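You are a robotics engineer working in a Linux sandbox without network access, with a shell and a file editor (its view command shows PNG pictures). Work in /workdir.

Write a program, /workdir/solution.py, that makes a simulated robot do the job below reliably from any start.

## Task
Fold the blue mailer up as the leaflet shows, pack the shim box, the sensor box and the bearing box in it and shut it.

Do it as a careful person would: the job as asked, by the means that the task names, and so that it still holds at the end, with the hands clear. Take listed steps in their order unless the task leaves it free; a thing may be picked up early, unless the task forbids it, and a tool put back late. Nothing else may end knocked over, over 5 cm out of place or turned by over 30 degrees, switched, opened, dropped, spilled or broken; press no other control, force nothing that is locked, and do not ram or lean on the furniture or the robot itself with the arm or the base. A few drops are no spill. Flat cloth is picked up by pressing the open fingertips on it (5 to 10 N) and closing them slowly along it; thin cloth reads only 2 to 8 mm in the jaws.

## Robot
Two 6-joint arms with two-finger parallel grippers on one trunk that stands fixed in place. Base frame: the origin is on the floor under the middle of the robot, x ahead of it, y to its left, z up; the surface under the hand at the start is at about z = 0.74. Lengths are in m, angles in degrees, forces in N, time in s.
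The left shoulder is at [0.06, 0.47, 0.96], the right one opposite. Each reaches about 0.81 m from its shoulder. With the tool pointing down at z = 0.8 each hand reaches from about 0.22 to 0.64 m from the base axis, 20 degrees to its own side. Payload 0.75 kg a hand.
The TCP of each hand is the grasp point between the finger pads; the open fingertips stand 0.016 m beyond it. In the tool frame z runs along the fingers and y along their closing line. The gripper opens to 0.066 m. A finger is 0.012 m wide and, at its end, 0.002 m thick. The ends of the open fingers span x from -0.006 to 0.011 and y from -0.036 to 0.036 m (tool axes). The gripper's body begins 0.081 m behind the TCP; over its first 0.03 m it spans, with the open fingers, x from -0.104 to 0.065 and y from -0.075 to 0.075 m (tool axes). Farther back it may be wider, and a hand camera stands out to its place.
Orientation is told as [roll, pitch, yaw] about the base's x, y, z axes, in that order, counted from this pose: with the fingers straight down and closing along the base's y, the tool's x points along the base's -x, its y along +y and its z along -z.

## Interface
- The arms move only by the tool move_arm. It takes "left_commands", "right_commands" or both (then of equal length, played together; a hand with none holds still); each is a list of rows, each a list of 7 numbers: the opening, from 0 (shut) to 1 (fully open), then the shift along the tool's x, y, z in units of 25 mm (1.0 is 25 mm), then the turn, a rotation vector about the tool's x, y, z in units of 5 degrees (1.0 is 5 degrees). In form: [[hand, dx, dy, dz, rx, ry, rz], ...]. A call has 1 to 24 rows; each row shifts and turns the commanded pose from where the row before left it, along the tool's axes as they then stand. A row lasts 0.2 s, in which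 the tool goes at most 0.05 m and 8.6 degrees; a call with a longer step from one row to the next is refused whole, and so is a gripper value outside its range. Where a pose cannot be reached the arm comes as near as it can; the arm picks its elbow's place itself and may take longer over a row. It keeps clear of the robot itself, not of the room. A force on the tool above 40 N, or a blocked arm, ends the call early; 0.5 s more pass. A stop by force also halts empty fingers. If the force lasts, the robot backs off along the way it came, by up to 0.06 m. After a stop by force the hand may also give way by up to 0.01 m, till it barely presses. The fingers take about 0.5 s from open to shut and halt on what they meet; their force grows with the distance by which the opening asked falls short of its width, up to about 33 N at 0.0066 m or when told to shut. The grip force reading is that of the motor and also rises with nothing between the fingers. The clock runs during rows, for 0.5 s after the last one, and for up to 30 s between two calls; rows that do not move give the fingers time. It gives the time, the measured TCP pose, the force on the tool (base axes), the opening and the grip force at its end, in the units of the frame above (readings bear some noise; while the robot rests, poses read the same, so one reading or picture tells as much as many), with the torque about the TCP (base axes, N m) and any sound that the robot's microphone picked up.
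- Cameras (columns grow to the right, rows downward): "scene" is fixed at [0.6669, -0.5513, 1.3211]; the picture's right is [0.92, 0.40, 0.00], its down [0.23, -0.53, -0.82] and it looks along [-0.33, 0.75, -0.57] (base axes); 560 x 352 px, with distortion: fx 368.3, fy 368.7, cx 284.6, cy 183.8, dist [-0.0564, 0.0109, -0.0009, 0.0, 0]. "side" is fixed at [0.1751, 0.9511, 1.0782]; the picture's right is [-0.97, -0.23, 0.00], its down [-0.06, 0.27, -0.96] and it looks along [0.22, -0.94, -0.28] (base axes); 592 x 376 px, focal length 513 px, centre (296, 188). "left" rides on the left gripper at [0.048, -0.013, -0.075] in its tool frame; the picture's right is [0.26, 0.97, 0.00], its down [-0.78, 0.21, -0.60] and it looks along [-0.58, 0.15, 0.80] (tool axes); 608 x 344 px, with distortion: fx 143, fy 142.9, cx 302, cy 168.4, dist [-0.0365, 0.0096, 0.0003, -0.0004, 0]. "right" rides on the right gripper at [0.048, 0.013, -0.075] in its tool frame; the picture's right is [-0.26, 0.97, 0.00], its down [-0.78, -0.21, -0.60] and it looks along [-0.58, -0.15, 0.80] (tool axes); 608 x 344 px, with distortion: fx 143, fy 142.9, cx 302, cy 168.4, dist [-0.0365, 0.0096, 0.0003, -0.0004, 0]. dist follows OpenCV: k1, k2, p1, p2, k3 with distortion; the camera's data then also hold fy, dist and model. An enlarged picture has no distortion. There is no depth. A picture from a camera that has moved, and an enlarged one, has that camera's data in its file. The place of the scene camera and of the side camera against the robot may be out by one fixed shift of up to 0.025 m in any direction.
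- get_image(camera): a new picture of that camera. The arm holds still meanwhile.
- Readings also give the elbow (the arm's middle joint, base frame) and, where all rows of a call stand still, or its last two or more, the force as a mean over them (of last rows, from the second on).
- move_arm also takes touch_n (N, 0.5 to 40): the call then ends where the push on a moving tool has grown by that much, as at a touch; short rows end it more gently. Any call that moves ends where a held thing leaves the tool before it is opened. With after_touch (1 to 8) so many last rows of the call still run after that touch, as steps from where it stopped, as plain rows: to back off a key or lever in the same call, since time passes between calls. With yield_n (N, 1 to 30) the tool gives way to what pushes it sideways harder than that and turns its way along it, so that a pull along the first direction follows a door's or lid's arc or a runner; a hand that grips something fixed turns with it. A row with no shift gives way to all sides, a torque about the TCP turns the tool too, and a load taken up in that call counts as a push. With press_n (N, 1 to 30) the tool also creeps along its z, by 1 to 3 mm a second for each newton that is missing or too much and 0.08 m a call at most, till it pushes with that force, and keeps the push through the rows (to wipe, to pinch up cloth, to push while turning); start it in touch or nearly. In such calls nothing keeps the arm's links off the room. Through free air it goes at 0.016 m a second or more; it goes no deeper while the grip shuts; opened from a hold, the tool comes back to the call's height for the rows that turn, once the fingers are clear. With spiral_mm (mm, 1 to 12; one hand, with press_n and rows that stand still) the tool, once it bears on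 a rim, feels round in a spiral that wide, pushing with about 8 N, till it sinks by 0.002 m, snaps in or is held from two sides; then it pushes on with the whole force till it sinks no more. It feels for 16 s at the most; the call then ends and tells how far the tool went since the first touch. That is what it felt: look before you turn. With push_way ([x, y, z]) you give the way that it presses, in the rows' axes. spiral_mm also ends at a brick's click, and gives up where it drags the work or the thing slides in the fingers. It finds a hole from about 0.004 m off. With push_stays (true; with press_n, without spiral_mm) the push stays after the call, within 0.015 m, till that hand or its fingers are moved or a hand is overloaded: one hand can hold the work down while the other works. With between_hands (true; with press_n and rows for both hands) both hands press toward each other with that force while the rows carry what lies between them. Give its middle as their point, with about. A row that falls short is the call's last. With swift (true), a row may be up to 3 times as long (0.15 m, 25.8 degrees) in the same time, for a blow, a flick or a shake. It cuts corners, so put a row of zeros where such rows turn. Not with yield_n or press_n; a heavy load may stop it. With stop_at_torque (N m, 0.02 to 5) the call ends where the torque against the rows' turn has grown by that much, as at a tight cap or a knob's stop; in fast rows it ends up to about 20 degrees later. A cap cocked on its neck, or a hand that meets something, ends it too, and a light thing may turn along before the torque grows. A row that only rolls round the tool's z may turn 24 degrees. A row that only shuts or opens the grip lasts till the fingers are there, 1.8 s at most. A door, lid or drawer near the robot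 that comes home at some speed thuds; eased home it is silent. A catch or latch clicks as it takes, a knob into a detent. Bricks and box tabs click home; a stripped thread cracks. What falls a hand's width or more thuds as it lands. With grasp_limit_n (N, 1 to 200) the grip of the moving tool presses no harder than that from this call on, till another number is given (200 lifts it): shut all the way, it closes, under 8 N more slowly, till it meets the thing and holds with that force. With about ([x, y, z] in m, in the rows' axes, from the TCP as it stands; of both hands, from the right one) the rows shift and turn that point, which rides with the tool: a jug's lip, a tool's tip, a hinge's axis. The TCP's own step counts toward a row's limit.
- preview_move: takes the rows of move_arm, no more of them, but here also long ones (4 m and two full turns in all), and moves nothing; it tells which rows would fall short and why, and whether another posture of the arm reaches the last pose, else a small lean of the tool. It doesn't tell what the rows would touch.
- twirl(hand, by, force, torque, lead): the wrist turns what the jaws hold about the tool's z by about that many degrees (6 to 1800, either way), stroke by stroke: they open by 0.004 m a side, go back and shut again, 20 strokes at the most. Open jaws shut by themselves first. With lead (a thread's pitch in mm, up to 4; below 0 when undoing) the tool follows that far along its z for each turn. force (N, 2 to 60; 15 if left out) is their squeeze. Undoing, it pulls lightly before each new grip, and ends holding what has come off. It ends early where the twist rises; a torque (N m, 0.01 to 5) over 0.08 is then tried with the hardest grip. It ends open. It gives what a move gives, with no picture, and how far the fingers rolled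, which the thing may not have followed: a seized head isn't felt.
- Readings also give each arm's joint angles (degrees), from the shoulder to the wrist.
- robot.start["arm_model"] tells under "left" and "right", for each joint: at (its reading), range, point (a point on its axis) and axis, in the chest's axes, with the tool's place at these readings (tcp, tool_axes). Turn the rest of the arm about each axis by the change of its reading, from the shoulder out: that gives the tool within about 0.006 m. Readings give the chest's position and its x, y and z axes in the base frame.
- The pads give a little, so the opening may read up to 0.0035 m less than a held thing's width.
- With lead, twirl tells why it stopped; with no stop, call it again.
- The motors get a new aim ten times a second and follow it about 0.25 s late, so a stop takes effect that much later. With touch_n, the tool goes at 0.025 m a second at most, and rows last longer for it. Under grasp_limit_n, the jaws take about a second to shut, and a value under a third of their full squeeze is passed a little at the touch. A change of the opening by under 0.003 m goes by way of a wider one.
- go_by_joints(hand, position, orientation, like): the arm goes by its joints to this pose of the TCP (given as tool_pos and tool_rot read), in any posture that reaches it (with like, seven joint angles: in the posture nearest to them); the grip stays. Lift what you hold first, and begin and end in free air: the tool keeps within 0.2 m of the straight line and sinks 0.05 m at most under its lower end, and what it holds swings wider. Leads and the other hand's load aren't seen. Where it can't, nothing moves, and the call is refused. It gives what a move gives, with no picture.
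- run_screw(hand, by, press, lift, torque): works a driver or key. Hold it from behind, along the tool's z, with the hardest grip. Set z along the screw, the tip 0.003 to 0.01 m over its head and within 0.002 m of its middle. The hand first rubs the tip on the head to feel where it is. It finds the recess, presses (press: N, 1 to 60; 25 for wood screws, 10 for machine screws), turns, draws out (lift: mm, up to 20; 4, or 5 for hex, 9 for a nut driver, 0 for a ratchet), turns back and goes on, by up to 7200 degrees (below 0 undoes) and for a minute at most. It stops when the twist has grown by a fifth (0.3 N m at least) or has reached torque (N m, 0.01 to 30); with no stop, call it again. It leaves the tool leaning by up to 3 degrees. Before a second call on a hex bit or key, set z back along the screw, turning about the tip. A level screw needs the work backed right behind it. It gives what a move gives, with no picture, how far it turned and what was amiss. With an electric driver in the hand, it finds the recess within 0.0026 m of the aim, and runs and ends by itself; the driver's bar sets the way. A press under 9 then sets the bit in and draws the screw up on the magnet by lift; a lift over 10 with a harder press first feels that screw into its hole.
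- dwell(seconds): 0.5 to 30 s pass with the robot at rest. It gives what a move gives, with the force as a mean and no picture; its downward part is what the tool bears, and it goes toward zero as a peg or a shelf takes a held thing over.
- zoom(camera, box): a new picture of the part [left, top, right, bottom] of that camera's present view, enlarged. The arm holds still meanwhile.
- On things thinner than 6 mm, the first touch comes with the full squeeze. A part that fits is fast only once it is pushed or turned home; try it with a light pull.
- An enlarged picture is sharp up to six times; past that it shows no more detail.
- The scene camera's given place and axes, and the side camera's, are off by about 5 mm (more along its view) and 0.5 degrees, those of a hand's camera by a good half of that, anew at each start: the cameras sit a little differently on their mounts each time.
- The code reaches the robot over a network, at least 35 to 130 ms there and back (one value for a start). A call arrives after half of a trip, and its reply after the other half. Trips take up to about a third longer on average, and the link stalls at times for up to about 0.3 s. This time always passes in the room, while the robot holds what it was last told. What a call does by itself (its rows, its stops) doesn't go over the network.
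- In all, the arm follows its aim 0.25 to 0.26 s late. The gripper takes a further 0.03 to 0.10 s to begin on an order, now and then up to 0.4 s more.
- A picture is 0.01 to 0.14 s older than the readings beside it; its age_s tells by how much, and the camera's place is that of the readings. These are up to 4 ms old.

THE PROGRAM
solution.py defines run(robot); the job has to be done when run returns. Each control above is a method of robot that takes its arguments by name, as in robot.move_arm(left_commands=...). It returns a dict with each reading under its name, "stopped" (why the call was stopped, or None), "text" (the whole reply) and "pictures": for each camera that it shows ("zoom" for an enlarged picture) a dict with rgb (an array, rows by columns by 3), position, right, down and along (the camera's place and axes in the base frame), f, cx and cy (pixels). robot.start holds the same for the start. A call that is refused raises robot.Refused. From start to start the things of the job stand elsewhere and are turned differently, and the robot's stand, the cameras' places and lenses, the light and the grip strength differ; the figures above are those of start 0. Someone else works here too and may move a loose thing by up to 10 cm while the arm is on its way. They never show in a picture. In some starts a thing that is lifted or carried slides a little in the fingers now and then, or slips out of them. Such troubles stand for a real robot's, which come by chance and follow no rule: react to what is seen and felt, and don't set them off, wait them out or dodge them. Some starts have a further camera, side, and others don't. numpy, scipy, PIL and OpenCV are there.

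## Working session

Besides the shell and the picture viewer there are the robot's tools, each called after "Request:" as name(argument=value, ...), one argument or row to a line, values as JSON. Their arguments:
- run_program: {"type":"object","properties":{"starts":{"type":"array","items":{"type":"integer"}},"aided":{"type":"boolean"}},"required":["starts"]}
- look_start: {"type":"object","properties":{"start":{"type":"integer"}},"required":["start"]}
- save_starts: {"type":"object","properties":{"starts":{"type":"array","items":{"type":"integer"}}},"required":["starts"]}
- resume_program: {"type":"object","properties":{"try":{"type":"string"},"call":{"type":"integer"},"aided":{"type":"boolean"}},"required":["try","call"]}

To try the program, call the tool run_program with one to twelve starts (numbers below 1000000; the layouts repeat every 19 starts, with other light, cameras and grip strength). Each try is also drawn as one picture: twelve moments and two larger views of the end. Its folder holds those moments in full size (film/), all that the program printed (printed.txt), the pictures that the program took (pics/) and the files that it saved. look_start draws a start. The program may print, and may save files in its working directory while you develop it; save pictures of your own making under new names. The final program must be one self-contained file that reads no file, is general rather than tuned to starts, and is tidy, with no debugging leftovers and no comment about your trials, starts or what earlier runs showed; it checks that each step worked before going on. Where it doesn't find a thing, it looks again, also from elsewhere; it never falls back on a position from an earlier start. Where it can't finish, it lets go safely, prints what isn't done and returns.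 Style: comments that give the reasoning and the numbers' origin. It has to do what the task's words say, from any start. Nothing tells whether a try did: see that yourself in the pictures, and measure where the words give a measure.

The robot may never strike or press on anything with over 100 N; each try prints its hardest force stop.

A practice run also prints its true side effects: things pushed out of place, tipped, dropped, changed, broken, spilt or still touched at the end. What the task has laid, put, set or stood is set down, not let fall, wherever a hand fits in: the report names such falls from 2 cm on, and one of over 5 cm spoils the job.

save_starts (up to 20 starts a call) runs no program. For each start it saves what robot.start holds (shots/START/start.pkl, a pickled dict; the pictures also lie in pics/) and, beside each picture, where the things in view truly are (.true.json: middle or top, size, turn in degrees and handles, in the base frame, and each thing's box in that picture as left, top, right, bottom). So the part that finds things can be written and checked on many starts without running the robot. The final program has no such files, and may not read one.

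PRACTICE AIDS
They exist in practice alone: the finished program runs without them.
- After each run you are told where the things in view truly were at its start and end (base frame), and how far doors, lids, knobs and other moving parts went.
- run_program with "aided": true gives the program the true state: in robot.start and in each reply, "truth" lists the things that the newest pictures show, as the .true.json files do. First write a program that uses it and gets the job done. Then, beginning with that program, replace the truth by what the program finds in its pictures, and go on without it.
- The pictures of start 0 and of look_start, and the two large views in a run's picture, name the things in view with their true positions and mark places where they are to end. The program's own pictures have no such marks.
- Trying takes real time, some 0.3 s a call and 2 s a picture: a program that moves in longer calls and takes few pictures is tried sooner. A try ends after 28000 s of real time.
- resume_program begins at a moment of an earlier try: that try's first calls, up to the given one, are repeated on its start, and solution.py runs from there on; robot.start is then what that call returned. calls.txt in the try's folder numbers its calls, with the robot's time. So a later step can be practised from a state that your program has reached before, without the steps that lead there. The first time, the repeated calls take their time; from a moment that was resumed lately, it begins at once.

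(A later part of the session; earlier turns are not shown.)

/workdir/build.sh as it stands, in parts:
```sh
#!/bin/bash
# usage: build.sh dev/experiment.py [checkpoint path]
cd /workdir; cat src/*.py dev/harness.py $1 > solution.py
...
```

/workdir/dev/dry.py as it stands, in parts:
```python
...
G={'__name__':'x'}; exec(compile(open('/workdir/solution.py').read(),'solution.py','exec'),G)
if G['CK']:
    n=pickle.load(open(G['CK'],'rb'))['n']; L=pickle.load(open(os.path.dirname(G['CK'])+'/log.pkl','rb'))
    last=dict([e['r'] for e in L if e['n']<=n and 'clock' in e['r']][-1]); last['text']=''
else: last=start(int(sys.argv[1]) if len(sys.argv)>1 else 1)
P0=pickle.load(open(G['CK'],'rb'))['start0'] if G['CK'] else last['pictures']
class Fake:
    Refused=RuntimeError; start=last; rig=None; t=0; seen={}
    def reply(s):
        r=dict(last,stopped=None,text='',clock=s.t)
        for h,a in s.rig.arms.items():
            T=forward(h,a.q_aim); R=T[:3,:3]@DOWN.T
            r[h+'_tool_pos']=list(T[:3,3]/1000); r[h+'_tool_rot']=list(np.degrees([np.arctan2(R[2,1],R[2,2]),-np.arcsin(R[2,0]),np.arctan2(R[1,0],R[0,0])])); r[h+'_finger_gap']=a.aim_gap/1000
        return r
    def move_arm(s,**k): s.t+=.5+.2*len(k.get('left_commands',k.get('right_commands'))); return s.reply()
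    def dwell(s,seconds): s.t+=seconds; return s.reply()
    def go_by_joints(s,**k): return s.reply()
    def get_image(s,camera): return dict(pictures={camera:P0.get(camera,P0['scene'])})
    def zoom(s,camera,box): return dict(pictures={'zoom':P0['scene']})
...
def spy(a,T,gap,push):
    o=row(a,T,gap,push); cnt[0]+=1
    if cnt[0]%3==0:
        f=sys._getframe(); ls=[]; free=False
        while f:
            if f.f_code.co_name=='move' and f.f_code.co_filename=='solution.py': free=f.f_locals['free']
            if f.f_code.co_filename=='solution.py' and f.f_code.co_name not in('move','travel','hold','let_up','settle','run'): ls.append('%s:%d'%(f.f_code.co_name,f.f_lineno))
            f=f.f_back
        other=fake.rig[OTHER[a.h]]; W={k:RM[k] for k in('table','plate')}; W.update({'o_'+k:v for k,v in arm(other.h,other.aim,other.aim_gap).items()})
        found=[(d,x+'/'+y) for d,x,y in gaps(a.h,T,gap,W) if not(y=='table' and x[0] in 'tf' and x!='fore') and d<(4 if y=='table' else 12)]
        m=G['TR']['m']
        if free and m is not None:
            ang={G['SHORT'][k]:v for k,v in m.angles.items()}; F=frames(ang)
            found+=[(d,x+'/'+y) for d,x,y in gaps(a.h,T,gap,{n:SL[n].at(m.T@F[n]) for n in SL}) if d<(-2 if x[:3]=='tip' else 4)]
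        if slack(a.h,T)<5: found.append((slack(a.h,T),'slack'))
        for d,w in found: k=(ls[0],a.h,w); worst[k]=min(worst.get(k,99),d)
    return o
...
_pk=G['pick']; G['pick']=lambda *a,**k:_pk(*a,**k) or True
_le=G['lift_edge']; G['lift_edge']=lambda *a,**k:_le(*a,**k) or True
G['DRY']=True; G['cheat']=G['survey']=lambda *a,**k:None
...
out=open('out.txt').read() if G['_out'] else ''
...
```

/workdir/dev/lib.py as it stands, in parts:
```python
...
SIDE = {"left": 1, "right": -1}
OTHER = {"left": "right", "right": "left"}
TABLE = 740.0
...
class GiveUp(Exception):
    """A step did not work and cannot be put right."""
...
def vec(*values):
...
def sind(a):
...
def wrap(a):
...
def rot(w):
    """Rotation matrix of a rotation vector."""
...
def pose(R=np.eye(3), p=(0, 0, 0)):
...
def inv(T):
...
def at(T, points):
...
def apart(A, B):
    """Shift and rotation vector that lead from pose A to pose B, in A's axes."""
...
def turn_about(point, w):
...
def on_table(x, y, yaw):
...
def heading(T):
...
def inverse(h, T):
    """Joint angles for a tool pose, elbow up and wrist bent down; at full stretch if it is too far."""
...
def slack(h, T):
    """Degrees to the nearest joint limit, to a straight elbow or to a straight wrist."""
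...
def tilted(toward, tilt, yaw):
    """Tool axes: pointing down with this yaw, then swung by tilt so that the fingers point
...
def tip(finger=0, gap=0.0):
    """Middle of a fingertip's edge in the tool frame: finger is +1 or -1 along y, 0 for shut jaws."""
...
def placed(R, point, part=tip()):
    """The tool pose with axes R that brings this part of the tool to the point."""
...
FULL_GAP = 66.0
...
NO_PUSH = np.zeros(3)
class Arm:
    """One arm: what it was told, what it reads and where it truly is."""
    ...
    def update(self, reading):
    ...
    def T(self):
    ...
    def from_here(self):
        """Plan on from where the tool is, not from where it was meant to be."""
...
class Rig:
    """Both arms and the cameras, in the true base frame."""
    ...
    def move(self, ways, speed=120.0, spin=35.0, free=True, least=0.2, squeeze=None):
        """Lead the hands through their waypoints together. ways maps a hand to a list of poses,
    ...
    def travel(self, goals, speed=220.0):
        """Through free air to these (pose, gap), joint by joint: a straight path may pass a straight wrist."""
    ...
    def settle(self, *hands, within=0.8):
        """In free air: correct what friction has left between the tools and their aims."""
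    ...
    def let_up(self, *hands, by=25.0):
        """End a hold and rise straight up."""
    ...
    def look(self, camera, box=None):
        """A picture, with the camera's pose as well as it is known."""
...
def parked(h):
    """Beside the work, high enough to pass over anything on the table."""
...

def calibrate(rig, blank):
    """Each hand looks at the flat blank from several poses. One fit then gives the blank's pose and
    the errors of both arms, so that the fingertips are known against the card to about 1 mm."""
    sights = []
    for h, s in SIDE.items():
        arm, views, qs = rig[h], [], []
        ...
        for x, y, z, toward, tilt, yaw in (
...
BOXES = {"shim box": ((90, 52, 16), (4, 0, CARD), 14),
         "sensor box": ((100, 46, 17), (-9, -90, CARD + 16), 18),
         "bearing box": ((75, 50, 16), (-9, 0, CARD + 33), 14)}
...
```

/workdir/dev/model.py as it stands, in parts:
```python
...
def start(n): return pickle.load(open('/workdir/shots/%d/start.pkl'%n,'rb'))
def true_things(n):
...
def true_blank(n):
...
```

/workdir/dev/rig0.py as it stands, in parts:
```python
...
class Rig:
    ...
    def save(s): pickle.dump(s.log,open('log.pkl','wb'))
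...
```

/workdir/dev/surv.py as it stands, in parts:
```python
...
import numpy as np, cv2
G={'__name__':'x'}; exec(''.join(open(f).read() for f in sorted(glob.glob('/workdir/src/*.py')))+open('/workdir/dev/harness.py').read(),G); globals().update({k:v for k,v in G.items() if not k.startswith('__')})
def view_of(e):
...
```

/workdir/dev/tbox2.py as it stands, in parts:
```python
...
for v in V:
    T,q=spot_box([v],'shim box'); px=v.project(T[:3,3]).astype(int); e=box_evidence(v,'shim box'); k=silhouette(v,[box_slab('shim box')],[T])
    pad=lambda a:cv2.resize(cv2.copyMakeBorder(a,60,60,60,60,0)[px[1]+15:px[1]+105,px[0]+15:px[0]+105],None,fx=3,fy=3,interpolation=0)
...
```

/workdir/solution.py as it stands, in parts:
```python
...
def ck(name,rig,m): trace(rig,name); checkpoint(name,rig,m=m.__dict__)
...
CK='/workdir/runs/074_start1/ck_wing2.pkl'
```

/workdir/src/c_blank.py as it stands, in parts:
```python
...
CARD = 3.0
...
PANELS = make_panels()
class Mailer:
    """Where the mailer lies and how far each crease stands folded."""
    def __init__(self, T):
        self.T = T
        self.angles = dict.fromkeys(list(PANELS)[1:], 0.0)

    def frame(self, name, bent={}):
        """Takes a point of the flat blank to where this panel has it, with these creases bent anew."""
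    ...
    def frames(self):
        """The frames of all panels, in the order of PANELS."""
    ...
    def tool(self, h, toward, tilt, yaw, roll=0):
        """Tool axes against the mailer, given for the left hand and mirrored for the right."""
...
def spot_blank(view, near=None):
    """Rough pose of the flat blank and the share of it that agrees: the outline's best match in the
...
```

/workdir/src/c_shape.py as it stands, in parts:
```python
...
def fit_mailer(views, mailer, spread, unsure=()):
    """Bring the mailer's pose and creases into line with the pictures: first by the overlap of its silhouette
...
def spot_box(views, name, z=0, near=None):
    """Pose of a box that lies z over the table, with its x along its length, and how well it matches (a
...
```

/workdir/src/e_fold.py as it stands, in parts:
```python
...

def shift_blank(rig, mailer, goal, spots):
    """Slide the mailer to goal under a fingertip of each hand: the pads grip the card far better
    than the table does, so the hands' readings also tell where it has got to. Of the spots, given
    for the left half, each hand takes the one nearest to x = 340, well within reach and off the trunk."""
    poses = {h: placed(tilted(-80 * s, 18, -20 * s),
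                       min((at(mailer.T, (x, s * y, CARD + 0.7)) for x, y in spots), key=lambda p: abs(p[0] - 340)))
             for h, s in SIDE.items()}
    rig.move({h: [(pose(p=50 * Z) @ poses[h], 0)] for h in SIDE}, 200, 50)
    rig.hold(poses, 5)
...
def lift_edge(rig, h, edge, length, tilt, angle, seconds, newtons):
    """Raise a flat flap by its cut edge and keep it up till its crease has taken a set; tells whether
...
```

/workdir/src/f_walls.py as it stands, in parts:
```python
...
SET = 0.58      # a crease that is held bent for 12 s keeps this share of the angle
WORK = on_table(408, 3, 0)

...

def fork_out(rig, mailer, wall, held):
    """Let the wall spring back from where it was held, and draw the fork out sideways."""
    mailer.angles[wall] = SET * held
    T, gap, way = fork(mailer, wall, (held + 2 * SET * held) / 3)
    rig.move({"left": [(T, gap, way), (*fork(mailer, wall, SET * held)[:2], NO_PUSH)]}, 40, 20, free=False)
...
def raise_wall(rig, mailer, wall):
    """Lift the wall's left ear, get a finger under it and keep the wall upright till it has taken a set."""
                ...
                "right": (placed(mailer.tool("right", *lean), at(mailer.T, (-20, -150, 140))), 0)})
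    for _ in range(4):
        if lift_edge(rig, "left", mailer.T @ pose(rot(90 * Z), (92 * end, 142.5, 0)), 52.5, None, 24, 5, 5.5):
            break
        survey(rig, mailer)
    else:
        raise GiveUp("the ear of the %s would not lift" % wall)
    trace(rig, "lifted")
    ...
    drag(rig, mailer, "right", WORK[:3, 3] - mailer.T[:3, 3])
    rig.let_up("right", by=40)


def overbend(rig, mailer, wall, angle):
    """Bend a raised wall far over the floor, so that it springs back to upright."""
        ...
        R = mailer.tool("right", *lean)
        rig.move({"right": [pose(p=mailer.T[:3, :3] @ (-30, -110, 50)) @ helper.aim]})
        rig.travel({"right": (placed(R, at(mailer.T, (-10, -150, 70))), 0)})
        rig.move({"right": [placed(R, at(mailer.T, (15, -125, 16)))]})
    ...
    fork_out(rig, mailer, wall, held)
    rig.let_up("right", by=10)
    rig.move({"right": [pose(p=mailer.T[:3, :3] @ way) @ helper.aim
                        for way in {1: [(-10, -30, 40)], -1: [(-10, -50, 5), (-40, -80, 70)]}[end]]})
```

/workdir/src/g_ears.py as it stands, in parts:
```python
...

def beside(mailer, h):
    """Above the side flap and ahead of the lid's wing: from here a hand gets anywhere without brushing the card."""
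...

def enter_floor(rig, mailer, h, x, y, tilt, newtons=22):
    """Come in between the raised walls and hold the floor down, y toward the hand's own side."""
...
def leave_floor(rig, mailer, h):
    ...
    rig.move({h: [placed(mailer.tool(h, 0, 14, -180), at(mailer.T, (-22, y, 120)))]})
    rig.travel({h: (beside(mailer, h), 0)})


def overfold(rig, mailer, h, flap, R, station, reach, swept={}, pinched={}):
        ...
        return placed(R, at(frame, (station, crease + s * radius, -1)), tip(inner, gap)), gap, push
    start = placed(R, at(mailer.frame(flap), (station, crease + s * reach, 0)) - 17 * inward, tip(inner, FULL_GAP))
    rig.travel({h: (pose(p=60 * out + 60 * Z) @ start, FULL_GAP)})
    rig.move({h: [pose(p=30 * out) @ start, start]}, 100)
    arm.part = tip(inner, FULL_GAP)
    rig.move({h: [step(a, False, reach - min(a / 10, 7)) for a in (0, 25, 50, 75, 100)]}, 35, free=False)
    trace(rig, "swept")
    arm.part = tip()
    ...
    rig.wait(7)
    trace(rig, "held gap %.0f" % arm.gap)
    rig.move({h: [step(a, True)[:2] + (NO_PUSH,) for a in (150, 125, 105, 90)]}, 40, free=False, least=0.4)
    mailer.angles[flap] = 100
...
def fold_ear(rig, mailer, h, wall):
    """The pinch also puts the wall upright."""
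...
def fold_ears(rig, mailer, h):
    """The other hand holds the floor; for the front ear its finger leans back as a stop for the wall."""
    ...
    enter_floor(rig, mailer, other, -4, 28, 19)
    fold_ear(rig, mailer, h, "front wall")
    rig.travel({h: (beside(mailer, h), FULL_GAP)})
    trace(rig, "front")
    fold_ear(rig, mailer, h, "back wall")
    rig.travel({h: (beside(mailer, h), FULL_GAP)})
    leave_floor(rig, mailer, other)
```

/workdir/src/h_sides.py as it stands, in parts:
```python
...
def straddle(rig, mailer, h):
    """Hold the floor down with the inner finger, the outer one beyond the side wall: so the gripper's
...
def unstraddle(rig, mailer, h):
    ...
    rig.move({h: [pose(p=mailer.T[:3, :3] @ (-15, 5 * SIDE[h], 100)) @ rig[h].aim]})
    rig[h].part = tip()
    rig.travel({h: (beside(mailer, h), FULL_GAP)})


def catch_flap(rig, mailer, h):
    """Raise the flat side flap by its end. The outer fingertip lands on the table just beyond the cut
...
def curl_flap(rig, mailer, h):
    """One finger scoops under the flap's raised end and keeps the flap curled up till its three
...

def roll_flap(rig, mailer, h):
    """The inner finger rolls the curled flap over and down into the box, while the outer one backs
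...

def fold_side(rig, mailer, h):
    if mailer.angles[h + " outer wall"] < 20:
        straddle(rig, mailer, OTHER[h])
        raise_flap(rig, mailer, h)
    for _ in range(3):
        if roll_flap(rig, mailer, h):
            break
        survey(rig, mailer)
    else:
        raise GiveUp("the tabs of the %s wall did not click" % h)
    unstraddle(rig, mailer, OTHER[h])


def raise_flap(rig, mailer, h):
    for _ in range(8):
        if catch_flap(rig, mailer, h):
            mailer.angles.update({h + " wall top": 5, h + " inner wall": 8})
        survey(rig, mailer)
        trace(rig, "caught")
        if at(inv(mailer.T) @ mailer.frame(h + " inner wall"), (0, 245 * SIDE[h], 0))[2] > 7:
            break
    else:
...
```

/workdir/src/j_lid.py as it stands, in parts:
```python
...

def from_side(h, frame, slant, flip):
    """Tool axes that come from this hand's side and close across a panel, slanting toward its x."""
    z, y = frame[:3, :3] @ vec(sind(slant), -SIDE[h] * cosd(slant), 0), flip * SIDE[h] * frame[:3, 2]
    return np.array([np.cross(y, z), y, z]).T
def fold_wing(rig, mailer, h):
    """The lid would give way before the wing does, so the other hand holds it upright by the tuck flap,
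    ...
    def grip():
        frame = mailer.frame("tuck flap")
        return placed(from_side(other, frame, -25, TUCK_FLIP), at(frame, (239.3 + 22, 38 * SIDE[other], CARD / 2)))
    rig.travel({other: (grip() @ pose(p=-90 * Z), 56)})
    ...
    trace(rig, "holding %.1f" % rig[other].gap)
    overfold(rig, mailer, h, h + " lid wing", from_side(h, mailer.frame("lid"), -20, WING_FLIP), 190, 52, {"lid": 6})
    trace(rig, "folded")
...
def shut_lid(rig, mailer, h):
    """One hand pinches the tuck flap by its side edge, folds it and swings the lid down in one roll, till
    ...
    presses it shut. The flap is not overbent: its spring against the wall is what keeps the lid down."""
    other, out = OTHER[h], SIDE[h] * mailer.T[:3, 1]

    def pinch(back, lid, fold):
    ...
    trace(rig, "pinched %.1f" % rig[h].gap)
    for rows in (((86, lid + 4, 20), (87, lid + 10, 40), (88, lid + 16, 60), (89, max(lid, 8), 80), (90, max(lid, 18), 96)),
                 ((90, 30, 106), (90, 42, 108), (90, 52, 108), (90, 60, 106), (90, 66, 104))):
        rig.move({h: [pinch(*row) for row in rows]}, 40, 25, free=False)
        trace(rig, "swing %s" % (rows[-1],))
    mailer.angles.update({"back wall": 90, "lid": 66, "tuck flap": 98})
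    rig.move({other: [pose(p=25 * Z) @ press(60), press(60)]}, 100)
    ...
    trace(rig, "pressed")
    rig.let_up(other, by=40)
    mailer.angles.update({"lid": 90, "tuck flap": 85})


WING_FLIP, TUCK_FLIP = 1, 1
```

View /workdir/v/a.png

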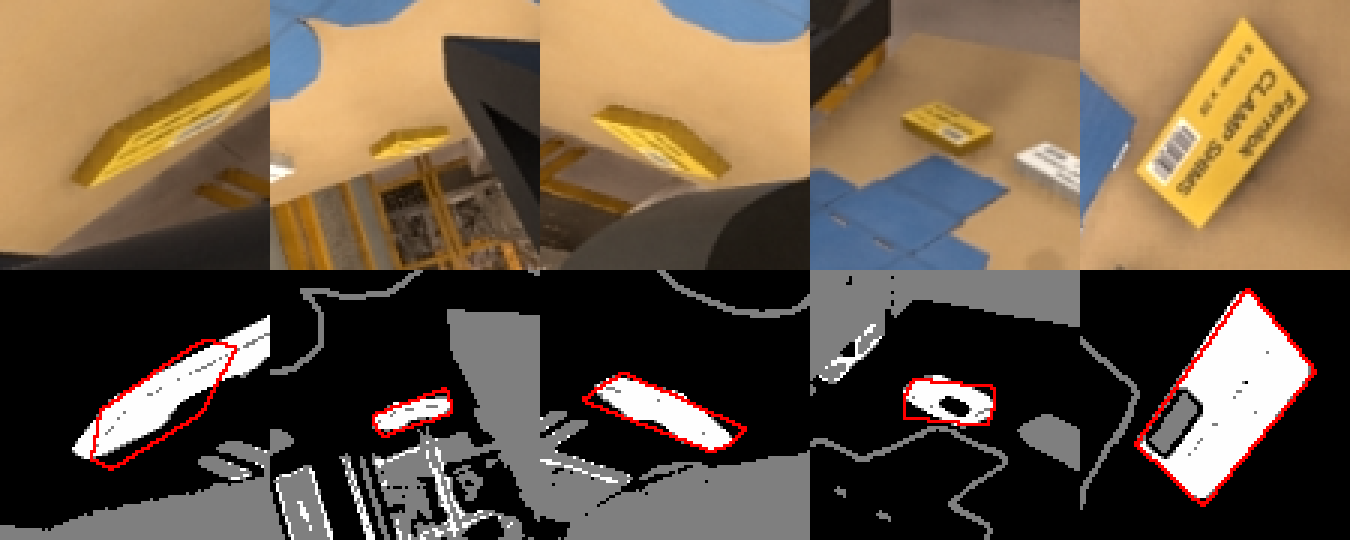

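```bash
cd /workdir; cat > src/d_see.py <<'E'


# ---------------------------------------------------------------- keeping track of the mailer

def beside(mailer, h):
    """Above the side flap and ahead of the lid's wing: from here a hand sees the whole mailer, and gets
    anywhere without brushing the card."""
    return placed(mailer.tool(h, -70, 25, -130), at(mailer.T, (-35, 200 * SIDE[h], 150)))


def side_creases(h):
    return [h + " outer wall", h + " wall top", h + " inner wall"]


def lies_flat(mailer, name):
    return name == "floor" or abs(mailer.angles[name]) < 2 and lies_flat(mailer, PANELS[name][0])


def glance(rig, mailer, hands, off=2.0, loose=(), unsure=()):
    """Correct the mailer from what these hands see where they are; it may be off by that many mm. The loose
    creases may be off by 15 degrees and the unsure ones by any angle. Tells whether the pictures agree."""
    def spread(name):
        if name in loose or name in unsure:
            return 15
        fixed = lies_flat(mailer, name) or name.split()[0] in mailer.latched and "wing" not in name
        return 0.5 if fixed else 5
    new, stray, met = fit_mailer([rig.look(h) for h in hands], mailer,
                                 vec(off, off, off / 2.5, *map(spread, mailer.angles)), unsure)
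    note(rig, mailer, new, stray, met)
    # A true fit has up to 0.14 of its silhouette off the blue, which is the white print.
    if stray > 0.2 or met < 50 * len(hands):
        return False
    mailer.T = new.T
    for name, angle in new.angles.items():
        if spread(name) > 0.5:
            mailer.angles[name] = max(angle, 0) if lies_flat(mailer, PANELS[name][0]) else angle
    return True


def survey(rig, mailer, loose=(), unsure=()):
    """Both hands, free of the card, look at the mailer: from beside it, and if they cannot make it out
    there, from higher up."""
    for rise, off in ((0, 10), (70, 30), (130, 30)):
        rig.travel({h: (pose(p=rise * vec(-0.3, 0.4 * s, 1)) @ beside(mailer, h), FULL_GAP) for h, s in SIDE.items()})
        before = mailer.T
        if glance(rig, mailer, SIDE, off, loose, unsure):
            if not rise and np.linalg.norm(apart(before, mailer.T)) < 30:
                return
            rig.travel({h: (beside(mailer, h), FULL_GAP) for h in SIDE})
            if glance(rig, mailer, SIDE, 5, loose):
                return
        unsure = [name for name in mailer.angles if name.split()[0] not in mailer.latched or "wing" in name]
    raise GiveUp("the mailer cannot be made out")
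E
cat > src/i_pack.py <<'E'


# ---------------------------------------------------------------- the three boxes

# Each box's place in the stack (x in the mailer's frame, turn, height of its underside) and the tool's
# tilt. In the middle, the stack is clear of the wings and the tuck flap.
STACK = {"shim box": (4, 0, CARD, 14), "sensor box": (-9, -90, CARD + 16, 18), "bearing box": (-9, 0, CARD + 33, 14)}
GRIP = 22.0

# The gripper's rail, camera and bracket as points in the tool frame, from the hand's description and pictures.
HAND_POINTS = np.vstack([np.stack(np.meshgrid(*(np.linspace(a, b, 2 + (b - a) // 12) for a, b in part)), -1).reshape(-1, 3)
                         for part in (((-33, 22), (-80, 80), (-110, -78)), ((22, 66), (-24, 24), (-98, -68)),
                                      ((-104, -30), (-23, 23), (-112, -81)))])
TRUNK = np.array([(-200, -620, 783), (172, 620, 835)])      # the plate that the arms stand on


def clearance(mailer, T):
    """Distance from the gripper's body to the trunk and to the rectangles round the mailer's panels."""
    blocks = [(np.eye(4), *TRUNK)] + [(frame, slab.hull.min(0), slab.hull.max(0))
                                      for frame, slab in zip(mailer.frames(), SLABS.values())]
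    return min(np.linalg.norm(points - np.clip(points, low, high), axis=1).min()
               for frame, low, high in blocks for points in [at(inv(frame) @ T, HAND_POINTS)])


def ease(mailer, h, T):
    """How much room a hand has at T, in its joints and round its body; under 5 it is not to be tried."""
    return min(slack(h, T), slack(h, pose(p=90 * Z) @ T), 1.2 * clearance(mailer, T), 20)


def grip_on(tilt):
    """The tool's pose in the frame under a box's middle: jaws across its width, tips 4 mm above its underside."""
    return placed(tilted(0, tilt, 180), (0, 0, 4 + 5 * sind(tilt)))


def hand_for(mailer, box):
    return "left" if box[1, 3] > mailer.T[1, 3] else "right"


def best_grip(mailer, h, box, tilts, q6):
    """The box's frame, either way round, and the grip on it that has most room; of equal ones, that with
    the wrist's roll nearest to q6."""
    return max(((frame, grip_on(tilt)) for frame in (box, box @ pose(rot(180 * Z))) for tilt in tilts),
               key=lambda way: ease(mailer, h, way[0] @ way[1]) - abs(inverse(h, way[0] @ way[1])[5] - q6) / 40)


def spot_boxes(rig, boxes, cameras=("scene", "left", "right")):
    """Note roughly where the boxes that are in view lie. Seen from afar, the leaflet's foot can pass for the
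    white box with a match of up to 0.4, so a box is looked for near its last place first."""
    views = [rig.look(camera) for camera in cameras]
    for name, last in boxes.items():
        found = [spot_box([view], name, near=last) for view in views]
        box, match = max(found, key=lambda f: f[1])
        if match > (0.45 if name == "sensor box" else 0.3):
            boxes[name] = box


def find_box(rig, mailer, boxes, name, tilts, q6):
    """Bring a hand over the box, 100 mm above its grip, and measure the box from there. If it is not at its
    last place, the hands look over the table on both sides. Returns the hand, the box's frame and the grip."""
    lookouts = [on_table(x, y, 0) for y in (380, -360) for x in (330, 470)]
    for _ in range(9):
        if boxes[name] is None:
            if not lookouts:
                break
            place = lookouts.pop(2 * (name == "bearing box" and len(lookouts) > 2))
            h = hand_for(mailer, place)
            rig.travel({h: (placed(tilted(0, 8, -90 * SIDE[h]), at(place, (0, 0, 260))), FULL_GAP)})
            spot_boxes(rig, boxes, ("scene", h))
            continue
        h = hand_for(mailer, boxes[name])
        frame, grip = best_grip(mailer, h, boxes[name], tilts, q6(h))
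        if slack(h, pose(p=100 * Z) @ frame @ grip) < 3 or clearance(mailer, pose(p=100 * Z) @ frame @ grip) < 10:
            frame, grip = best_grip(mailer, h, boxes[name], (0, 14, 28), q6(h))
        rig.travel({h: (pose(p=100 * Z) @ frame @ grip, FULL_GAP)})
        view = rig.look(h)
        box, match = spot_box([view], name, near=frame)
        note_box(rig, name, box, match)
        if match < 0.4:
            box, match = spot_box([view], name)
        boxes[name] = box if match > 0.3 else None
        if match > 0.4 and np.linalg.norm(apart(frame, box)[:2]) < 45:
            return (h, *best_grip(mailer, h, box, tilts, q6(h)))
    raise GiveUp("the %s is not to be found" % name)


def holds(rig, h, name):
    return abs(rig[h].gap - BOXES[name][0][1] + 1) < 4


def pick(rig, h, name, T):
    """Take the box with the tool at T and lift it just clear of the table."""
    rig.travel({h: (pose(p=45 * Z) @ T, FULL_GAP)})
    rig.move({h: [pose(p=22 * Z) @ T]}, 80)
    rig.settle(h, within=1.5)
    rig.move({h: [T]}, 40)
    rig.move({h: [(T, 0)]}, squeeze=GRIP)
    if holds(rig, h, name):
        rig.move({h: [pose(p=24 * Z) @ T]}, 60)
    trace(rig, "picked gap %.1f" % rig[h].gap)
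    if not holds(rig, h, name):
        raise GiveUp("the %s is not in the jaws" % name)


def set_down(rig, h, name, T):
    arm = rig[h]
    rig.move({h: [pose(p=10 * Z) @ T]}, 70)
    rig.settle(h, within=1.5)
    rig.move({h: [pose(p=-1.5 * Z) @ T]}, 20, free=False)
    trace(rig, "set gap %.1f" % arm.gap)
    if not holds(rig, h, name):
        raise GiveUp("the %s has slipped out of the jaws" % name)
    arm.from_here()
    rig.move({h: [(arm.aim, BOXES[name][0][1] + 12)] * 3}, free=False, squeeze=200)


def in_the_way(mailer, box):
    """Whether a box at this place could meet the blank on its way to the work place, or a hand at work there."""
    return False


def park(rig, mailer, boxes, name):
    """Set a box aside, to the nearest place that is out of the way and has room for the jaws."""
    h, frame, grip = find_box(rig, mailer, boxes, name, (0, 14, 28), lambda h: 0)
    others = [box[:3, 3] for other, box in boxes.items() if other != name and box is not None]

    def free(place):
        return not in_the_way(mailer, place) and ease(mailer, h, place @ grip) > 8 \
            and all(np.linalg.norm(place[:3, 3] - p) > 125 for p in others)
    places = (on_table(x, y * SIDE[h], yaw) for x in range(260, 561, 30) for y in range(300, 521, 20) for yaw in (0, 180))
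    goal = next(filter(free, sorted(places, key=lambda place: np.linalg.norm(apart(frame, place)))), None)
    if goal is None:
        raise GiveUp("there is no room to set the %s aside" % name)
    pick(rig, h, name, frame @ grip)
    rig.travel({h: (pose(p=24 * Z) @ goal @ grip, 0)}, 150)
    set_down(rig, h, name, goal @ grip)
    boxes[name] = goal
    rig.move({h: [pose(p=100 * Z) @ goal @ grip]})


def pack(rig, mailer, boxes, name):
    x, turn, z, tilt = STACK[name]

    def goal(h):
        return mailer.T @ pose(rot(SIDE[h] * turn * Z), (x, 0, z)) @ grip_on(tilt)
    h, frame, grip = find_box(rig, mailer, boxes, name, [tilt], lambda h: inverse(h, goal(h))[5])
    if ease(mailer, h, frame @ grip) < 5:
        park(rig, mailer, boxes, name)
        h, frame, grip = find_box(rig, mailer, boxes, name, [tilt], lambda h: inverse(h, goal(h))[5])
    pick(rig, h, name, frame @ grip)
    over = pose(p=(92 - z) * Z - 8 * mailer.T[:3, 0]) @ goal(h)
    if turn:
        over = turn_about(over[:3, 3], -6 * mailer.T[:3, 1]) @ over
    side = pose(p=mailer.T[:3, :3] @ (-40, 170 * SIDE[h], 0)) @ over
    # The box is carried low for as long as it can be, so that it has not far to fall if it slips.
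    rig.travel({h: (pose(p=mailer.T[:3, :3] @ (0, 50 * SIDE[h], -66)) @ side, 0)}, 180)
    rig.move({h: [side, over]})
    set_down(rig, h, name, goal(h))
    del boxes[name]
    rig.move({h: [over, side]}, 120)
E
cat > src/k_main.py <<'E'


# ---------------------------------------------------------------- the job

def back_off(rig):
    """After a mishap: let go, draw each hand back along its fingers, then up and out to its own side."""
    for h, arm in rig.arms.items():
        arm.from_here()
        arm.part, arm.push = tip(), NO_PUSH
    for h, arm in rig.arms.items():
        for way in (lambda T: T, lambda T: pose(p=10 * Z) @ T @ pose(p=-60 * Z), lambda T: pose(p=(-15, 50 * SIDE[h], 70)) @ T):
            try:
                if arm.aim[2, 3] < TABLE + 230:
                    rig.move({h: [(way(arm.aim), min(arm.gap + 10, FULL_GAP))]}, 70, free=False, least=0.6, squeeze=200)
            except GiveUp:
                arm.from_here()
    for h in SIDE:
        rig.travel({h: (parked(h), FULL_GAP)})


def steps(rig, mailer, boxes):
    """The leaflet's steps: what each brings about, the test for it, the work, and the creases that it bends."""
    angles = mailer.angles
    yield ("the blank at the work place", lambda: angles["back wall"] > 20 or np.linalg.norm(apart(mailer.T, FIRST)) < 12,
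           lambda: shift_blank(rig, mailer, FIRST), [])
    for wall in ("back wall", "front wall"):
        yield "the %s raised" % wall, lambda: angles[wall] > 30, lambda: raise_wall(rig, mailer, wall), [wall]
        yield "the %s upright" % wall, lambda: angles[wall] > 76, lambda: overbend(rig, mailer, wall, 151), [wall]
    for h in SIDE:
        ears = [h + " front ear", h + " back ear"]
        yield "the %s ears in" % h, lambda: min(map(angles.get, ears)) > 75, lambda: fold_ears(rig, mailer, h), ears
    for h in SIDE:
        yield "the %s wall latched" % h, lambda: h in mailer.latched, lambda: fold_side(rig, mailer, h), side_creases(h)
    for name in STACK:
        yield "the %s packed" % name, lambda: name not in boxes, lambda: pack(rig, mailer, boxes, name), []
    wings = [h + " lid wing" for h in SIDE]
    yield ("the lid shut", lambda: angles["back wall"] + angles["lid"] > 168 and min(map(angles.get, wings)) > 75,
           lambda: close_up(rig, mailer), ["lid", "tuck flap"] + wings)


def do_job(rig, left):
    blank = spot_blank(rig.look("scene"))[0]
    rig.move({h: [parked(h)] for h in SIDE}, 200, 40)
    mailer, boxes = Mailer(calibrate(rig, blank)), dict.fromkeys(BOXES)
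    begun(rig, mailer, boxes)
    work_through(rig, mailer, boxes)


def work_through(rig, mailer, boxes):
    for what, done, work, creases in steps(rig, mailer, boxes):
        for attempt in range(5):
            if done():
                break
            if attempt == 4:
                raise GiveUp("could not get " + what)
            stage(rig, mailer, boxes, what, attempt)
            try:
                if len(mailer.latched) < 2:
                    clear_table(rig, mailer, boxes)
                work()
            except GiveUp as trouble:
                print("On the way to %s: %s" % (what, trouble))
                mishap(rig, trouble)
                back_off(rig)
            survey(rig, mailer, unsure=creases)


def clear_table(rig, mailer, boxes):
    spot_boxes(rig, boxes)
    for name in boxes:
        if boxes[name] is None:
            find_box(rig, mailer, boxes, name, (0, 14, 28), lambda h: 0)
    for name in sorted(boxes, key=lambda name: -abs(boxes[name][1, 3])):
        if in_the_way(mailer, boxes[name]):
            park(rig, mailer, boxes, name)
E
python3 - <<'E'
def sub(f,*pairs):
    s=open('/workdir/src/'+f).read()
    for a,b in pairs:
        assert a in s,(f,a); s=s.replace(a,b)
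    open('/workdir/src/'+f,'w').write(s)
sub('c_blank.py',('''        self.angles = dict.fromkeys(list(PANELS)[1:], 0.0)
''','''        self.angles = dict.fromkeys(list(PANELS)[1:], 0.0)
        self.latched = set()            # the sides whose tabs have clicked
'''))
s=open('/workdir/src/g_ears.py').read(); a=s.index('def beside'); b=s.index('def enter_floor'); open('/workdir/src/g_ears.py','w').write(s[:a]+s[b:])
sub('g_ears.py',('''    start = placed(R, at(mailer.frame(flap), (station, crease + s * reach, 0)) - 17 * inward, tip(inner, FULL_GAP))
''','''    start = placed(R, at(mailer.frame(flap), (station, crease + s * reach, -17)), tip(inner, FULL_GAP))
'''),('''for a in (0, 25, 50, 75, 100)]}, 35, free=False)''','''for a in (0, 25, 50, 75, 100)
                  if a > mailer.angles[flap] - 13]}, 35, free=False)'''),
('''    trace(rig, "held gap %.0f" % arm.gap)
''','''    trace(rig, "held gap %.0f" % arm.gap)
'''),
('''    fold_ear(rig, mailer, h, "front wall")
    rig.travel({h: (beside(mailer, h), FULL_GAP)})
    trace(rig, "front")
    fold_ear(rig, mailer, h, "back wall")
    rig.travel({h: (beside(mailer, h), FULL_GAP)})
''','''    for end in ("front", "back"):
        if mailer.angles["%s %s ear" % (h, end)] <= 75:
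            fold_ear(rig, mailer, h, end + " wall")
            rig.travel({h: (beside(mailer, h), FULL_GAP)})
'''),('''    rig.travel({h: (beside(mailer, h), 0)})
''',''))
sub('e_fold.py',('''def shift_blank(rig, mailer, goal, spots):''','''def shift_blank(rig, mailer, goal):'''),
('''Of the spots, given
    for the left half, each hand takes the one nearest to x = 340, well within reach and off the trunk."""
''','''Of four spots on
    its half, each hand takes the one nearest to x = 340, well within reach and off the trunk."""
    spots = (0, 150), (45, 150), (90, 115), (185, 110)
'''),("rig.move({h: [(pose(p=50 * Z) @ poses[h], 0)] for h in SIDE}, 200, 50)","rig.travel({h: (pose(p=50 * Z) @ poses[h], 0) for h in SIDE})"))
sub('f_walls.py',('WORK = on_table(408, 3, 0)','FIRST, WORK = on_table(345, 0, 0), on_table(408, 3, 0)'),
('''    for _ in range(4):
        if lift_edge(rig, "left", mailer.T @ pose(rot(90 * Z), (92 * end, 142.5, 0)), 52.5, None, 24, 5, 5.5):
            break
        survey(rig, mailer)
''','''    for _ in range(4):
        glance(rig, mailer, ["left"], 3)
        if lift_edge(rig, "left", mailer.T @ pose(rot(90 * Z), (92 * end, 142.5, 0)), 52.5, None, 24, 5, 5.5):
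            break
        rig.move({"left": [pose(p=70 * Z) @ rig["left"].aim]})
'''),('''    rig.let_up("right", by=40)


def overbend''','''    rig.let_up("right", by=10)
    rig.move({"right": [pose(p=mailer.T[:3, :3] @ way) @ rig["right"].aim for way in ((-5, -10, 40), (-15, -110, 100))]})


def overbend'''),
('''        rig.move({"right": [pose(p=mailer.T[:3, :3] @ (-30, -110, 50)) @ helper.aim]})
''',''),
('''{1: [(-10, -30, 40)], -1:''','''{1: [(-10, -30, 40), (-10, -120, 90)], -1:'''),
('''    fork_out(rig, mailer, wall, held)
    rig.let_up("right", by=10)''','''    fork_out(rig, mailer, wall, held)
    if end > 0:
        mailer.angles["lid"] = -12      # it has been bent back over the helper
    rig.let_up("right", by=10)'''))
s=open('/workdir/src/h_sides.py').read(); a=s.index('def fold_side')
s=s[:a]+'''def fold_side(rig, mailer, h):
    creases = side_creases(h)
    straddle(rig, mailer, OTHER[h])
    if mailer.angles[h + " outer wall"] < 20:
        for _ in range(8):
            glance(rig, mailer, [h], loose=creases[2:])
            if at(inv(mailer.T) @ mailer.frame(creases[2]), (0, 245 * SIDE[h], 0))[2] > 9 or catch_flap(rig, mailer, h):
                break
            rig.move({h: [pose(p=60 * Z - 25 * SIDE[h] * mailer.T[:3, 1]) @ rig[h].aim]})
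        else:
            raise GiveUp("the %s flap would not lift" % h)
        curl_flap(rig, mailer, h)
        mailer.angles.update(zip(creases, (50, 6, 20)))
        glance(rig, mailer, [h], unsure=creases)
    if mailer.angles[h + " outer wall"] > 20 and roll_flap(rig, mailer, h):
        mailer.latched.add(h)
        mailer.angles.update(zip(creases + [h + " front ear", h + " back ear"], (90, 79, 101, 90, 90)))
    elif mailer.angles[h + " outer wall"] > 20:
        mailer.angles.update(zip(creases, (52, 40, 63)))        # where it springs back to
    unstraddle(rig, mailer, OTHER[h])
'''
s=s.replace('''    rig[h].part = tip()
    rig.travel({h: (beside(mailer, h), FULL_GAP)})


def catch''','''    rig[h].part = tip()


def catch''')
open('/workdir/src/h_sides.py','w').write(s)
sub('j_lid.py',('''WING_FLIP, TUCK_FLIP = 1, 1
''','''def close_up(rig, mailer):
    for h in SIDE:
        if mailer.angles[h + " lid wing"] < 85:
            fold_wing(rig, mailer, h)
    survey(rig, mailer, unsure=[h + " lid wing" for h in SIDE])
    if min(mailer.angles[h + " lid wing"] for h in SIDE) >= 85:
        shut_lid(rig, mailer, "left")
'''),('def from_side(h, frame, slant, flip):','def from_side(h, frame, slant):'),(', flip * SIDE[h] *',', SIDE[h] *'),(', TUCK_FLIP)',')'),(', WING_FLIP)',')'),
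('''    for rows in (((86, lid + 4, 20), (87, lid + 10, 40), (88, lid + 16, 60), (89, max(lid, 8), 80), (90, max(lid, 18), 96)),
                 ((90, 30, 106), (90, 42, 108), (90, 52, 108), (90, 60, 106), (90, 66, 104))):
        rig.move({h: [pinch(*row) for row in rows]}, 40, 25, free=False)
        trace(rig, "swing %s" % (rows[-1],))
''','''    rig.move({h: [pinch(*np.maximum(row, (back, min(lid, 35), fold))) for row in (
        (86, -2, 20), (87, 3, 40), (88, 8, 60), (89, 13, 80), (90, 20, 96), (90, 30, 106), (90, 42, 108), (90, 52, 108),
        (90, 60, 106), (90, 66, 104))]}, 40, 25, free=False)
'''),('''    rig.let_up(other, by=40)
''','''    rig.let_up(other, by=60)
'''))
E
cat > dev/harness.py <<'E'


# ================= development only =================
import pickle, os, sys, time, copy
np.set_printoptions(precision=1,suppress=True,linewidth=200)
class Spy:
    def __init__(s,robot,n=0):
        s.robot=robot; s.start=robot.start; s.Refused=robot.Refused; s.n=n; s.log=[]; s.last=robot.start; s.rig=None; s.tag=''; s.things={}; s.see(robot.start)
    def see(s,r):
        for t in r.get('truth',[]): s.things[t['name']]=dict(t,n=s.n)
    def __getattr__(s,name):
        f=getattr(s.robot,name)
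        def call(**k):
            r=f(**k); s.n+=1; s.see(r)
            if 'clock' in r: s.last=r
            elif 'truth' in r: s.last=dict(s.last,truth=r['truth'])
            e=dict(n=s.n,name=name,k=k,r=dict(r),tag=s.tag)
            if name=='move_arm' or name=='dwell': e['r'].pop('pictures',None)
            if s.rig: e['arms']={h:dict(a.__dict__) for h,a in s.rig.arms.items()}; e['scene_fix']=s.rig.scene_fix; e['fix']=getattr(s.rig,'fix',np.eye(4))
            s.log.append(e)
            for line in r.get('text','').split('\n'):
                if 'clock' in r and not line.startswith(('left_','right_','chest','clock')) and 'joints allow' not in line and 'stops so far' not in line: say('   [%d] TEXT'%s.n,line[:90])
            return r
        return call
_out=None
def say(*a):
    global _out
    if _out is None: _out=open('out.txt','w')
    print(*a,file=_out,flush=True)
SHORT={'front wall':'F','back wall':'B','lid':'lid','tuck flap':'tuck'}
for _s in ('left','right'):
    for _k,_v in (('front ear','fe'),('back ear','be'),('outer wall','out'),('wall top','top'),('inner wall','in'),('lid wing','wing')): SHORT[_s+' '+_k]=_s[0].upper()+_v
def truth(rig,only=None):
    tr={t['name']:t for t in rig.robot.last.get('truth',[])}; o=[]
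    if 'blue mailer' in tr: m=tr['blue mailer']; o.append('M(%d,%d,%d y%d t%s)'%(*(1000*np.array(m['centre'])-[0,0,741]),wrap(m['yaw']+90),m['tilt']))
    for k,v in SHORT.items():
        t=tr.get('blue mailer '+k)
        if t and (only is None and abs(t['now'])>1.6 or only and v in only.split()): o.append('%s=%d'%(v,round(t['now'])))
    return ' '.join(o)
def checkpoint(name,rig,**state):
    d={k:v for k,v in rig.__dict__.items() if k!='robot'}
    pickle.dump(dict(n=rig.robot.n,arms={h:a.__dict__ for h,a in rig.arms.items()},rig={k:v for k,v in d.items() if k!='arms'},state=state,start0=rig.robot.start0,things=rig.robot.things,last={k:v for k,v in rig.robot.last.items() if k!='pictures'}),open('ck_%s.pkl'%name,'wb'))
def begin(robot,ck=None):
    spy=Spy(robot)
    if ck is None:
        rig=Rig(spy); spy.start0={k:v for k,v in robot.start['pictures'].items()}; state={}
    else:
        c=min((pickle.load(open(k,'rb')) for k in ck.split(',')),key=lambda c:sum(np.linalg.norm(c['arms'][h]['read'][:3,3]-1000*np.array(robot.start[h+'_tool_pos'])) for h in SIDE)); rig=Rig.__new__(Rig); rig.__dict__.update(c['rig']); rig.robot=spy; rig.arms={}
        for h,d in c['arms'].items(): a=Arm.__new__(Arm); a.part=tip(); a.__dict__.update(d); rig.arms[h]=a
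        spy.n=c['n']; spy.start0=c['start0']; state=c['state']; spy.things=c.get('things',{})
    spy.rig=rig
    return rig,state
def run(robot):
    rig,state=begin(robot,CK)
    try: experiment(rig,**state)
    except Exception:
        import traceback; say(traceback.format_exc()[-700:])
    say('END t%.0f'%rig.robot.last['clock'],truth(rig,'F B lid tuck Lwing Rwing')); boxes_now(rig)
    pickle.dump(rig.robot.log,open('log.pkl','wb'))
PIV={'back wall':(56.5,0),'front wall':(-56.5,0),'lid':(129.5,0),'tuck flap':(239.3,0)}
for _h,_s in SIDE.items():
    for _k,_v in (('front ear',(-93.8,90)),('back ear',(93.8,90)),('outer wall',(0,93.2)),('wall top',(0,166.2)),('inner wall',(0,173.1)),('lid wing',(182.9,82.2))): PIV[_h+' '+_k]=(_v[0],_v[1]*_s)
_LAST=dict(T=np.eye(4),angles={})
def true_mailer(reply,angles=None):
    tr={t['name']:t for t in reply.get('truth',[])}; m=tr.get('blue mailer'); M=Mailer(np.eye(4))
    M.angles.update(angles or _LAST['angles'])
    seen={k:tr['blue mailer '+k] for k in PIV if 'blue mailer '+k in tr}
    for k,t in seen.items(): M.angles[k]=t['now']
    def known(k): return k=='floor' or k in seen and known(PANELS[k][0])
    ks=[k for k in seen if known(PANELS[k][0])]
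    A=np.array([vec(0,0,1)]*bool(m)+[at(M.frame(PANELS[k][0]),(*PIV[k],1.5)) for k in ks]); Bp=1000*np.array(([m['centre']] if m else [])+[seen[k]['pivot'] for k in ks])
    M.seen=list(seen); M.known=bool(m) or len(ks)>1
    if not M.known: M.T=_LAST['T']; return M
    f=lambda x:np.r_[(at(on_table(*x),A)-Bp)[:,:2].ravel(),wrap(x[2]-m['yaw']-90) if m else 0]
    M.T=on_table(*least_squares(f,[*Bp[0,:2],m['yaw']+90 if m else 0]).x); _LAST.update(T=M.T,angles=dict(M.angles)); return M
def true_place(rig): return true_mailer(rig.robot.last).T
def aided(rig): return 'truth' in rig.robot.last
TR=dict(m=None,hands='lr',only=None)
DRY=False
def trace(rig,tag):
    s=tag+' #%d t%.0f'%(rig.robot.n,rig.robot.last['clock']); I=inv(rig.fix@true_place(rig)) if aided(rig) else inv(TR['m'].T)
    for h in SIDE:
        if h[0] in TR['hands']:
            a=rig[h]; p=a.part; s+=' %s%s e%s'%(h[0],np.round(at(I@a.T,p)).astype(int),np.round(at(I@a.aim,p)-at(I@a.T,p)).astype(int))
    say('  '+' '.join(s.split()).replace('[ ','['),truth(rig,TR['only']))
def revive(d):
    m=Mailer(np.eye(4)); m.__dict__.update(d); TR['m']=m; return m
def begun(rig,m,boxes):
    TR['m']=m; rig.fix=m.T@inv(true_place(rig)) if aided(rig) else np.eye(4)
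def stage(rig,m,boxes,what,attempt):
    say('STAGE %s (%d) #%d t%.0f at(%.0f,%.0f,%.0f)'%(what,attempt,rig.robot.n,rig.robot.last['clock'],*m.T[:2,3],heading(m.T)))
    checkpoint(str(rig.robot.n),rig,m=m.__dict__,boxes=boxes)
    N='L' if 'left' in what else 'R'
    TR['only']='F B lid' if 'wall r' in what or 'upright' in what or 'packed' in what else 'F B %sfe %sbe'%(N,N) if 'ears' in what else 'F B %sout %stop %sin'%(N,N,N) if 'latched' in what else 'F B lid tuck Lwing Rwing'
def mishap(rig,trouble):
    import traceback
    say('MISHAP #%d'%rig.robot.n,trouble,'in',' '.join('%s:%d'%(f.name,f.lineno) for f in traceback.extract_tb(trouble.__traceback__)[2:] if f.name not in('move','row','<listcomp>','<dictcomp>'))); trace(rig,'at')
def note(rig,m,new,stray,met):
    L=rig.robot.log; k=0
    while k<len(L) and L[-1-k]['name']=='get_image' and 'prior' not in L[-1-k]: L[-1-k].update(prior=(m.T.copy(),dict(m.angles),set(m.latched)),tag='survey',fit=(new.T,dict(new.angles))); k+=1
    s='  seen #%d stray %.2f met %d moved %s'%(rig.robot.n,stray,met,np.round(apart(m.T,new.T)[[0,1,5]]).astype(int))
    if aided(rig):
        t=true_mailer(dict(truth=[x for e in L[-max(k,1):] for x in e['r'].get('truth',[])]),new.angles)
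        s+=' err %s '%(apart(rig.fix@t.T,new.T)[[0,1,5]] if t.known else '?')+' '.join('%s%.0f:%+.0f'%(SHORT[k],a,new.angles[k]-a) for k,a in t.angles.items() if abs(new.angles[k]-a)>4)
    else: s+=' '+' '.join('%s=%.0f'%(SHORT[k],a) for k,a in new.angles.items() if abs(a-m.angles[k])>4)
    say(s)
def note_box(rig,name,box,match):
    t=rig.robot.things.get(name); s='  box #%d %s %.2f (%.0f,%.0f,%.0f)'%(rig.robot.n,name[:4],match,*box[:2,3],heading(box))
    if t: s+=' err (%.0f %.0f %.0f)'%(*(box[:2,3]-at(rig.fix,1000*np.array(t['centre']))[:2]),(heading(box)-t['yaw']+90)%180-90)
    say(s)
def boxes_now(rig):
    I=inv(true_place(rig)); say('  boxes',[(t['name'][:4],np.round(at(I,1000*np.array(t['centre']))).astype(int).tolist(),round(wrap(t['yaw']+heading(I))),t['tilt']) for k,t in rig.robot.things.items() if k in BOXES])
E
cat > dev/full.py <<'E'
def experiment(rig,m=None,boxes=None):
    if m is None: do_job(rig,None)
    else: work_through(rig,revive(m),boxes)
    say('DONE')
E
python3 - <<'E'
s=open('/workdir/dev/dry.py').read()
s=s.replace('''    n=pickle.load(open(G['CK'],'rb'))['n']; L=pickle.load(open(os.path.dirname(G['CK'])+'/log.pkl','rb'))
    last=dict([e['r'] for e in L if e['n']<=n and 'clock' in e['r']][-1]); last['text']=\'\'''','''    last=dict(pickle.load(open(G['CK'],'rb'))['last'],text='')''')
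a=s.index("_rf=G['roll_flap']"); b=s.index("G['Arm'].row=spy")
s=s[:a]+'''for f in ('roll_flap','lift_edge','catch_flap'): G[f]=(lambda g:lambda *a,**k:g(*a,**k) or True)(G[f])
G['holds']=lambda *a:True
G['DRY']=True; G['glance']=lambda *a,**k:True; G['calibrate']=lambda rig,b:true_blank(N)
TT=true_things(N); BX={k:on_table(*1000*np.array(TT[k]['centre'][:2]),TT[k]['yaw']) for k in G['BOXES']}
G['spot_box']=lambda v,name,z=0,near=None:(BX[name] if near is None else near,1)
G['checkpoint']=G['note_box']=G['boxes_now']=lambda *a,**k:None
_ob=G['overbend']; G['overbend']=lambda rig,m,w,a:(_ob(rig,m,w,a),m.angles.update({w:84}),setattr(m,'T',on_table(*map(float,os.environ.get('AT','425,0,0').split(','))) if w[0]=='f' else m.T))
LOW=[]
'''+s[b:]
s=s.replace("else: last=start(int(sys.argv[1]) if len(sys.argv)>1 else 1)","else: last=start(N)").replace("if G['CK']:\n","N=int(sys.argv[1]) if len(sys.argv)>1 else 1\nif G['CK']:\n",1)
s=s.replace("        if slack(a.h,T)<5:","        if not any(l.startswith(('pack','park','find_box')) for l in ls): LOW.extend(p for H in arm(a.h,T,gap).values() if H.lo[2]<766 for p in dense(H.P) if p[2]<764)\n        if slack(a.h,T)<5:")
s=s.replace("class Fake:","def dense(P): return np.vstack([P[:,None]*(1-t)+P[None]*t for t in (0,.15,.3,.5)]).reshape(-1,3)\nclass Fake:")
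s=s.replace("by={}","print(*[l for l in out.split('\\n') if 'MISHAP' in l or 'DONE' in l or os.environ.get('V') and 'STAGE' in l],sep='\\n'); np.save('/tmp/dry/low.npy',np.array(LOW))\nby={}")
open('/workdir/dev/dry.py','w').write(s)
E
time V=1 ./build.sh dev/full.py
```

```text
STAGE the blank at the work place (0) #2 t2 at(298,-24,29)
STAGE the back wall raised (0) #12 t17 at(345,-0,0)
STAGE the back wall upright (0) #42 t73 at(408,3,0)
STAGE the front wall raised (0) #86 t140 at(408,3,0)
STAGE the front wall upright (0) #116 t195 at(408,3,0)
STAGE the left ears in (0) #162 t267 at(425,0,0)
STAGE the right ears in (0) #191 t338 at(425,0,0)
STAGE the left wall latched (0) #220 t410 at(425,0,0)
STAGE the right wall latched (0) #270 t498 at(425,0,0)
STAGE the shim box packed (0) #320 t587 at(425,0,0)
STAGE the sensor box packed (0) #334 t612 at(425,0,0)
STAGE the bearing box packed (0) #350 t643 at(425,0,0)
STAGE the lid shut (0) #365 t672 at(425,0,0)
DONE
dry: 791 s shift_blank:930 l tip+1/Lbe -3,tip+1/Lwing -3,tip+1/lid -3; shift_blank:930 r tip-1/Rout -3,tip+1/Rout -3; lean_on:993 l f-1/o_bracket 11; fork_out:1060 l f+1/Lfe 1; fork_in:1051 l f+1/Lfe -1; enter_floor:1148 r f+1/F 2,f-1/F 2; enter_floor:1148 l f+1/F 2,f-1/F 2; roll_flap:1315 l rail/o_rail 9; roll_flap:1328 l f+1/Lbe 3; roll_flap:1315 r rail/o_rail 9; roll_flap:1328 r f-1/Rbe 3; set_down:1465 l rail/lid 4; pick:1455 r rail/plate 10
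real	0m6.851s
user	0m6.651s
sys	0m0.174s
```

```bash
cd /workdir/dev; python3 - <<'E'
import numpy as np
P=np.load('/tmp/dry/low.npy'); print(len(P))
for y in range(0,460,30):
    for s in (1,-1):
        Q=P[(s*P[:,1]>=y)&(s*P[:,1]<y+30)]
        if len(Q): print(s*y,'x %.0f..%.0f zmin %.0f'%(Q[:,0].min(),Q[:,0].max(),Q[:,2].min()-740),end=' | ')
    print()
E
```

```text
78799
0 x 230..425 zmin 0 | 0 x 230..425 zmin 0 | 
30 x 393..431 zmin 0 | -30 x 230..431 zmin -0 | 
60 x 290..466 zmin 0 | -60 x 405..442 zmin -2 | 
90 x 281..479 zmin -0 | -90 x 406..450 zmin 3 | 
120 x 271..497 zmin -2 | -120 x 335..456 zmin 1 | 
150 x 270..520 zmin 2 | -150 x 330..472 zmin -0 | 
180 x 259..546 zmin 5 | -180 x 347..475 zmin 7 | 
210 x 281..544 zmin -2 | -210 x 344..524 zmin -2 | 
240 x 281..546 zmin -2 | -240 x 331..530 zmin -2 | 
270 x 283..544 zmin 7 | -270 x 288..529 zmin 7 | 
300 x 286..461 zmin 12 | -300 x 288..461 zmin 12 | 
330 x 406..461 zmin 10 | -330 x 406..461 zmin 10 | 
360 x 406..461 zmin 18 | -360 x 406..461 zmin 18 | 
```

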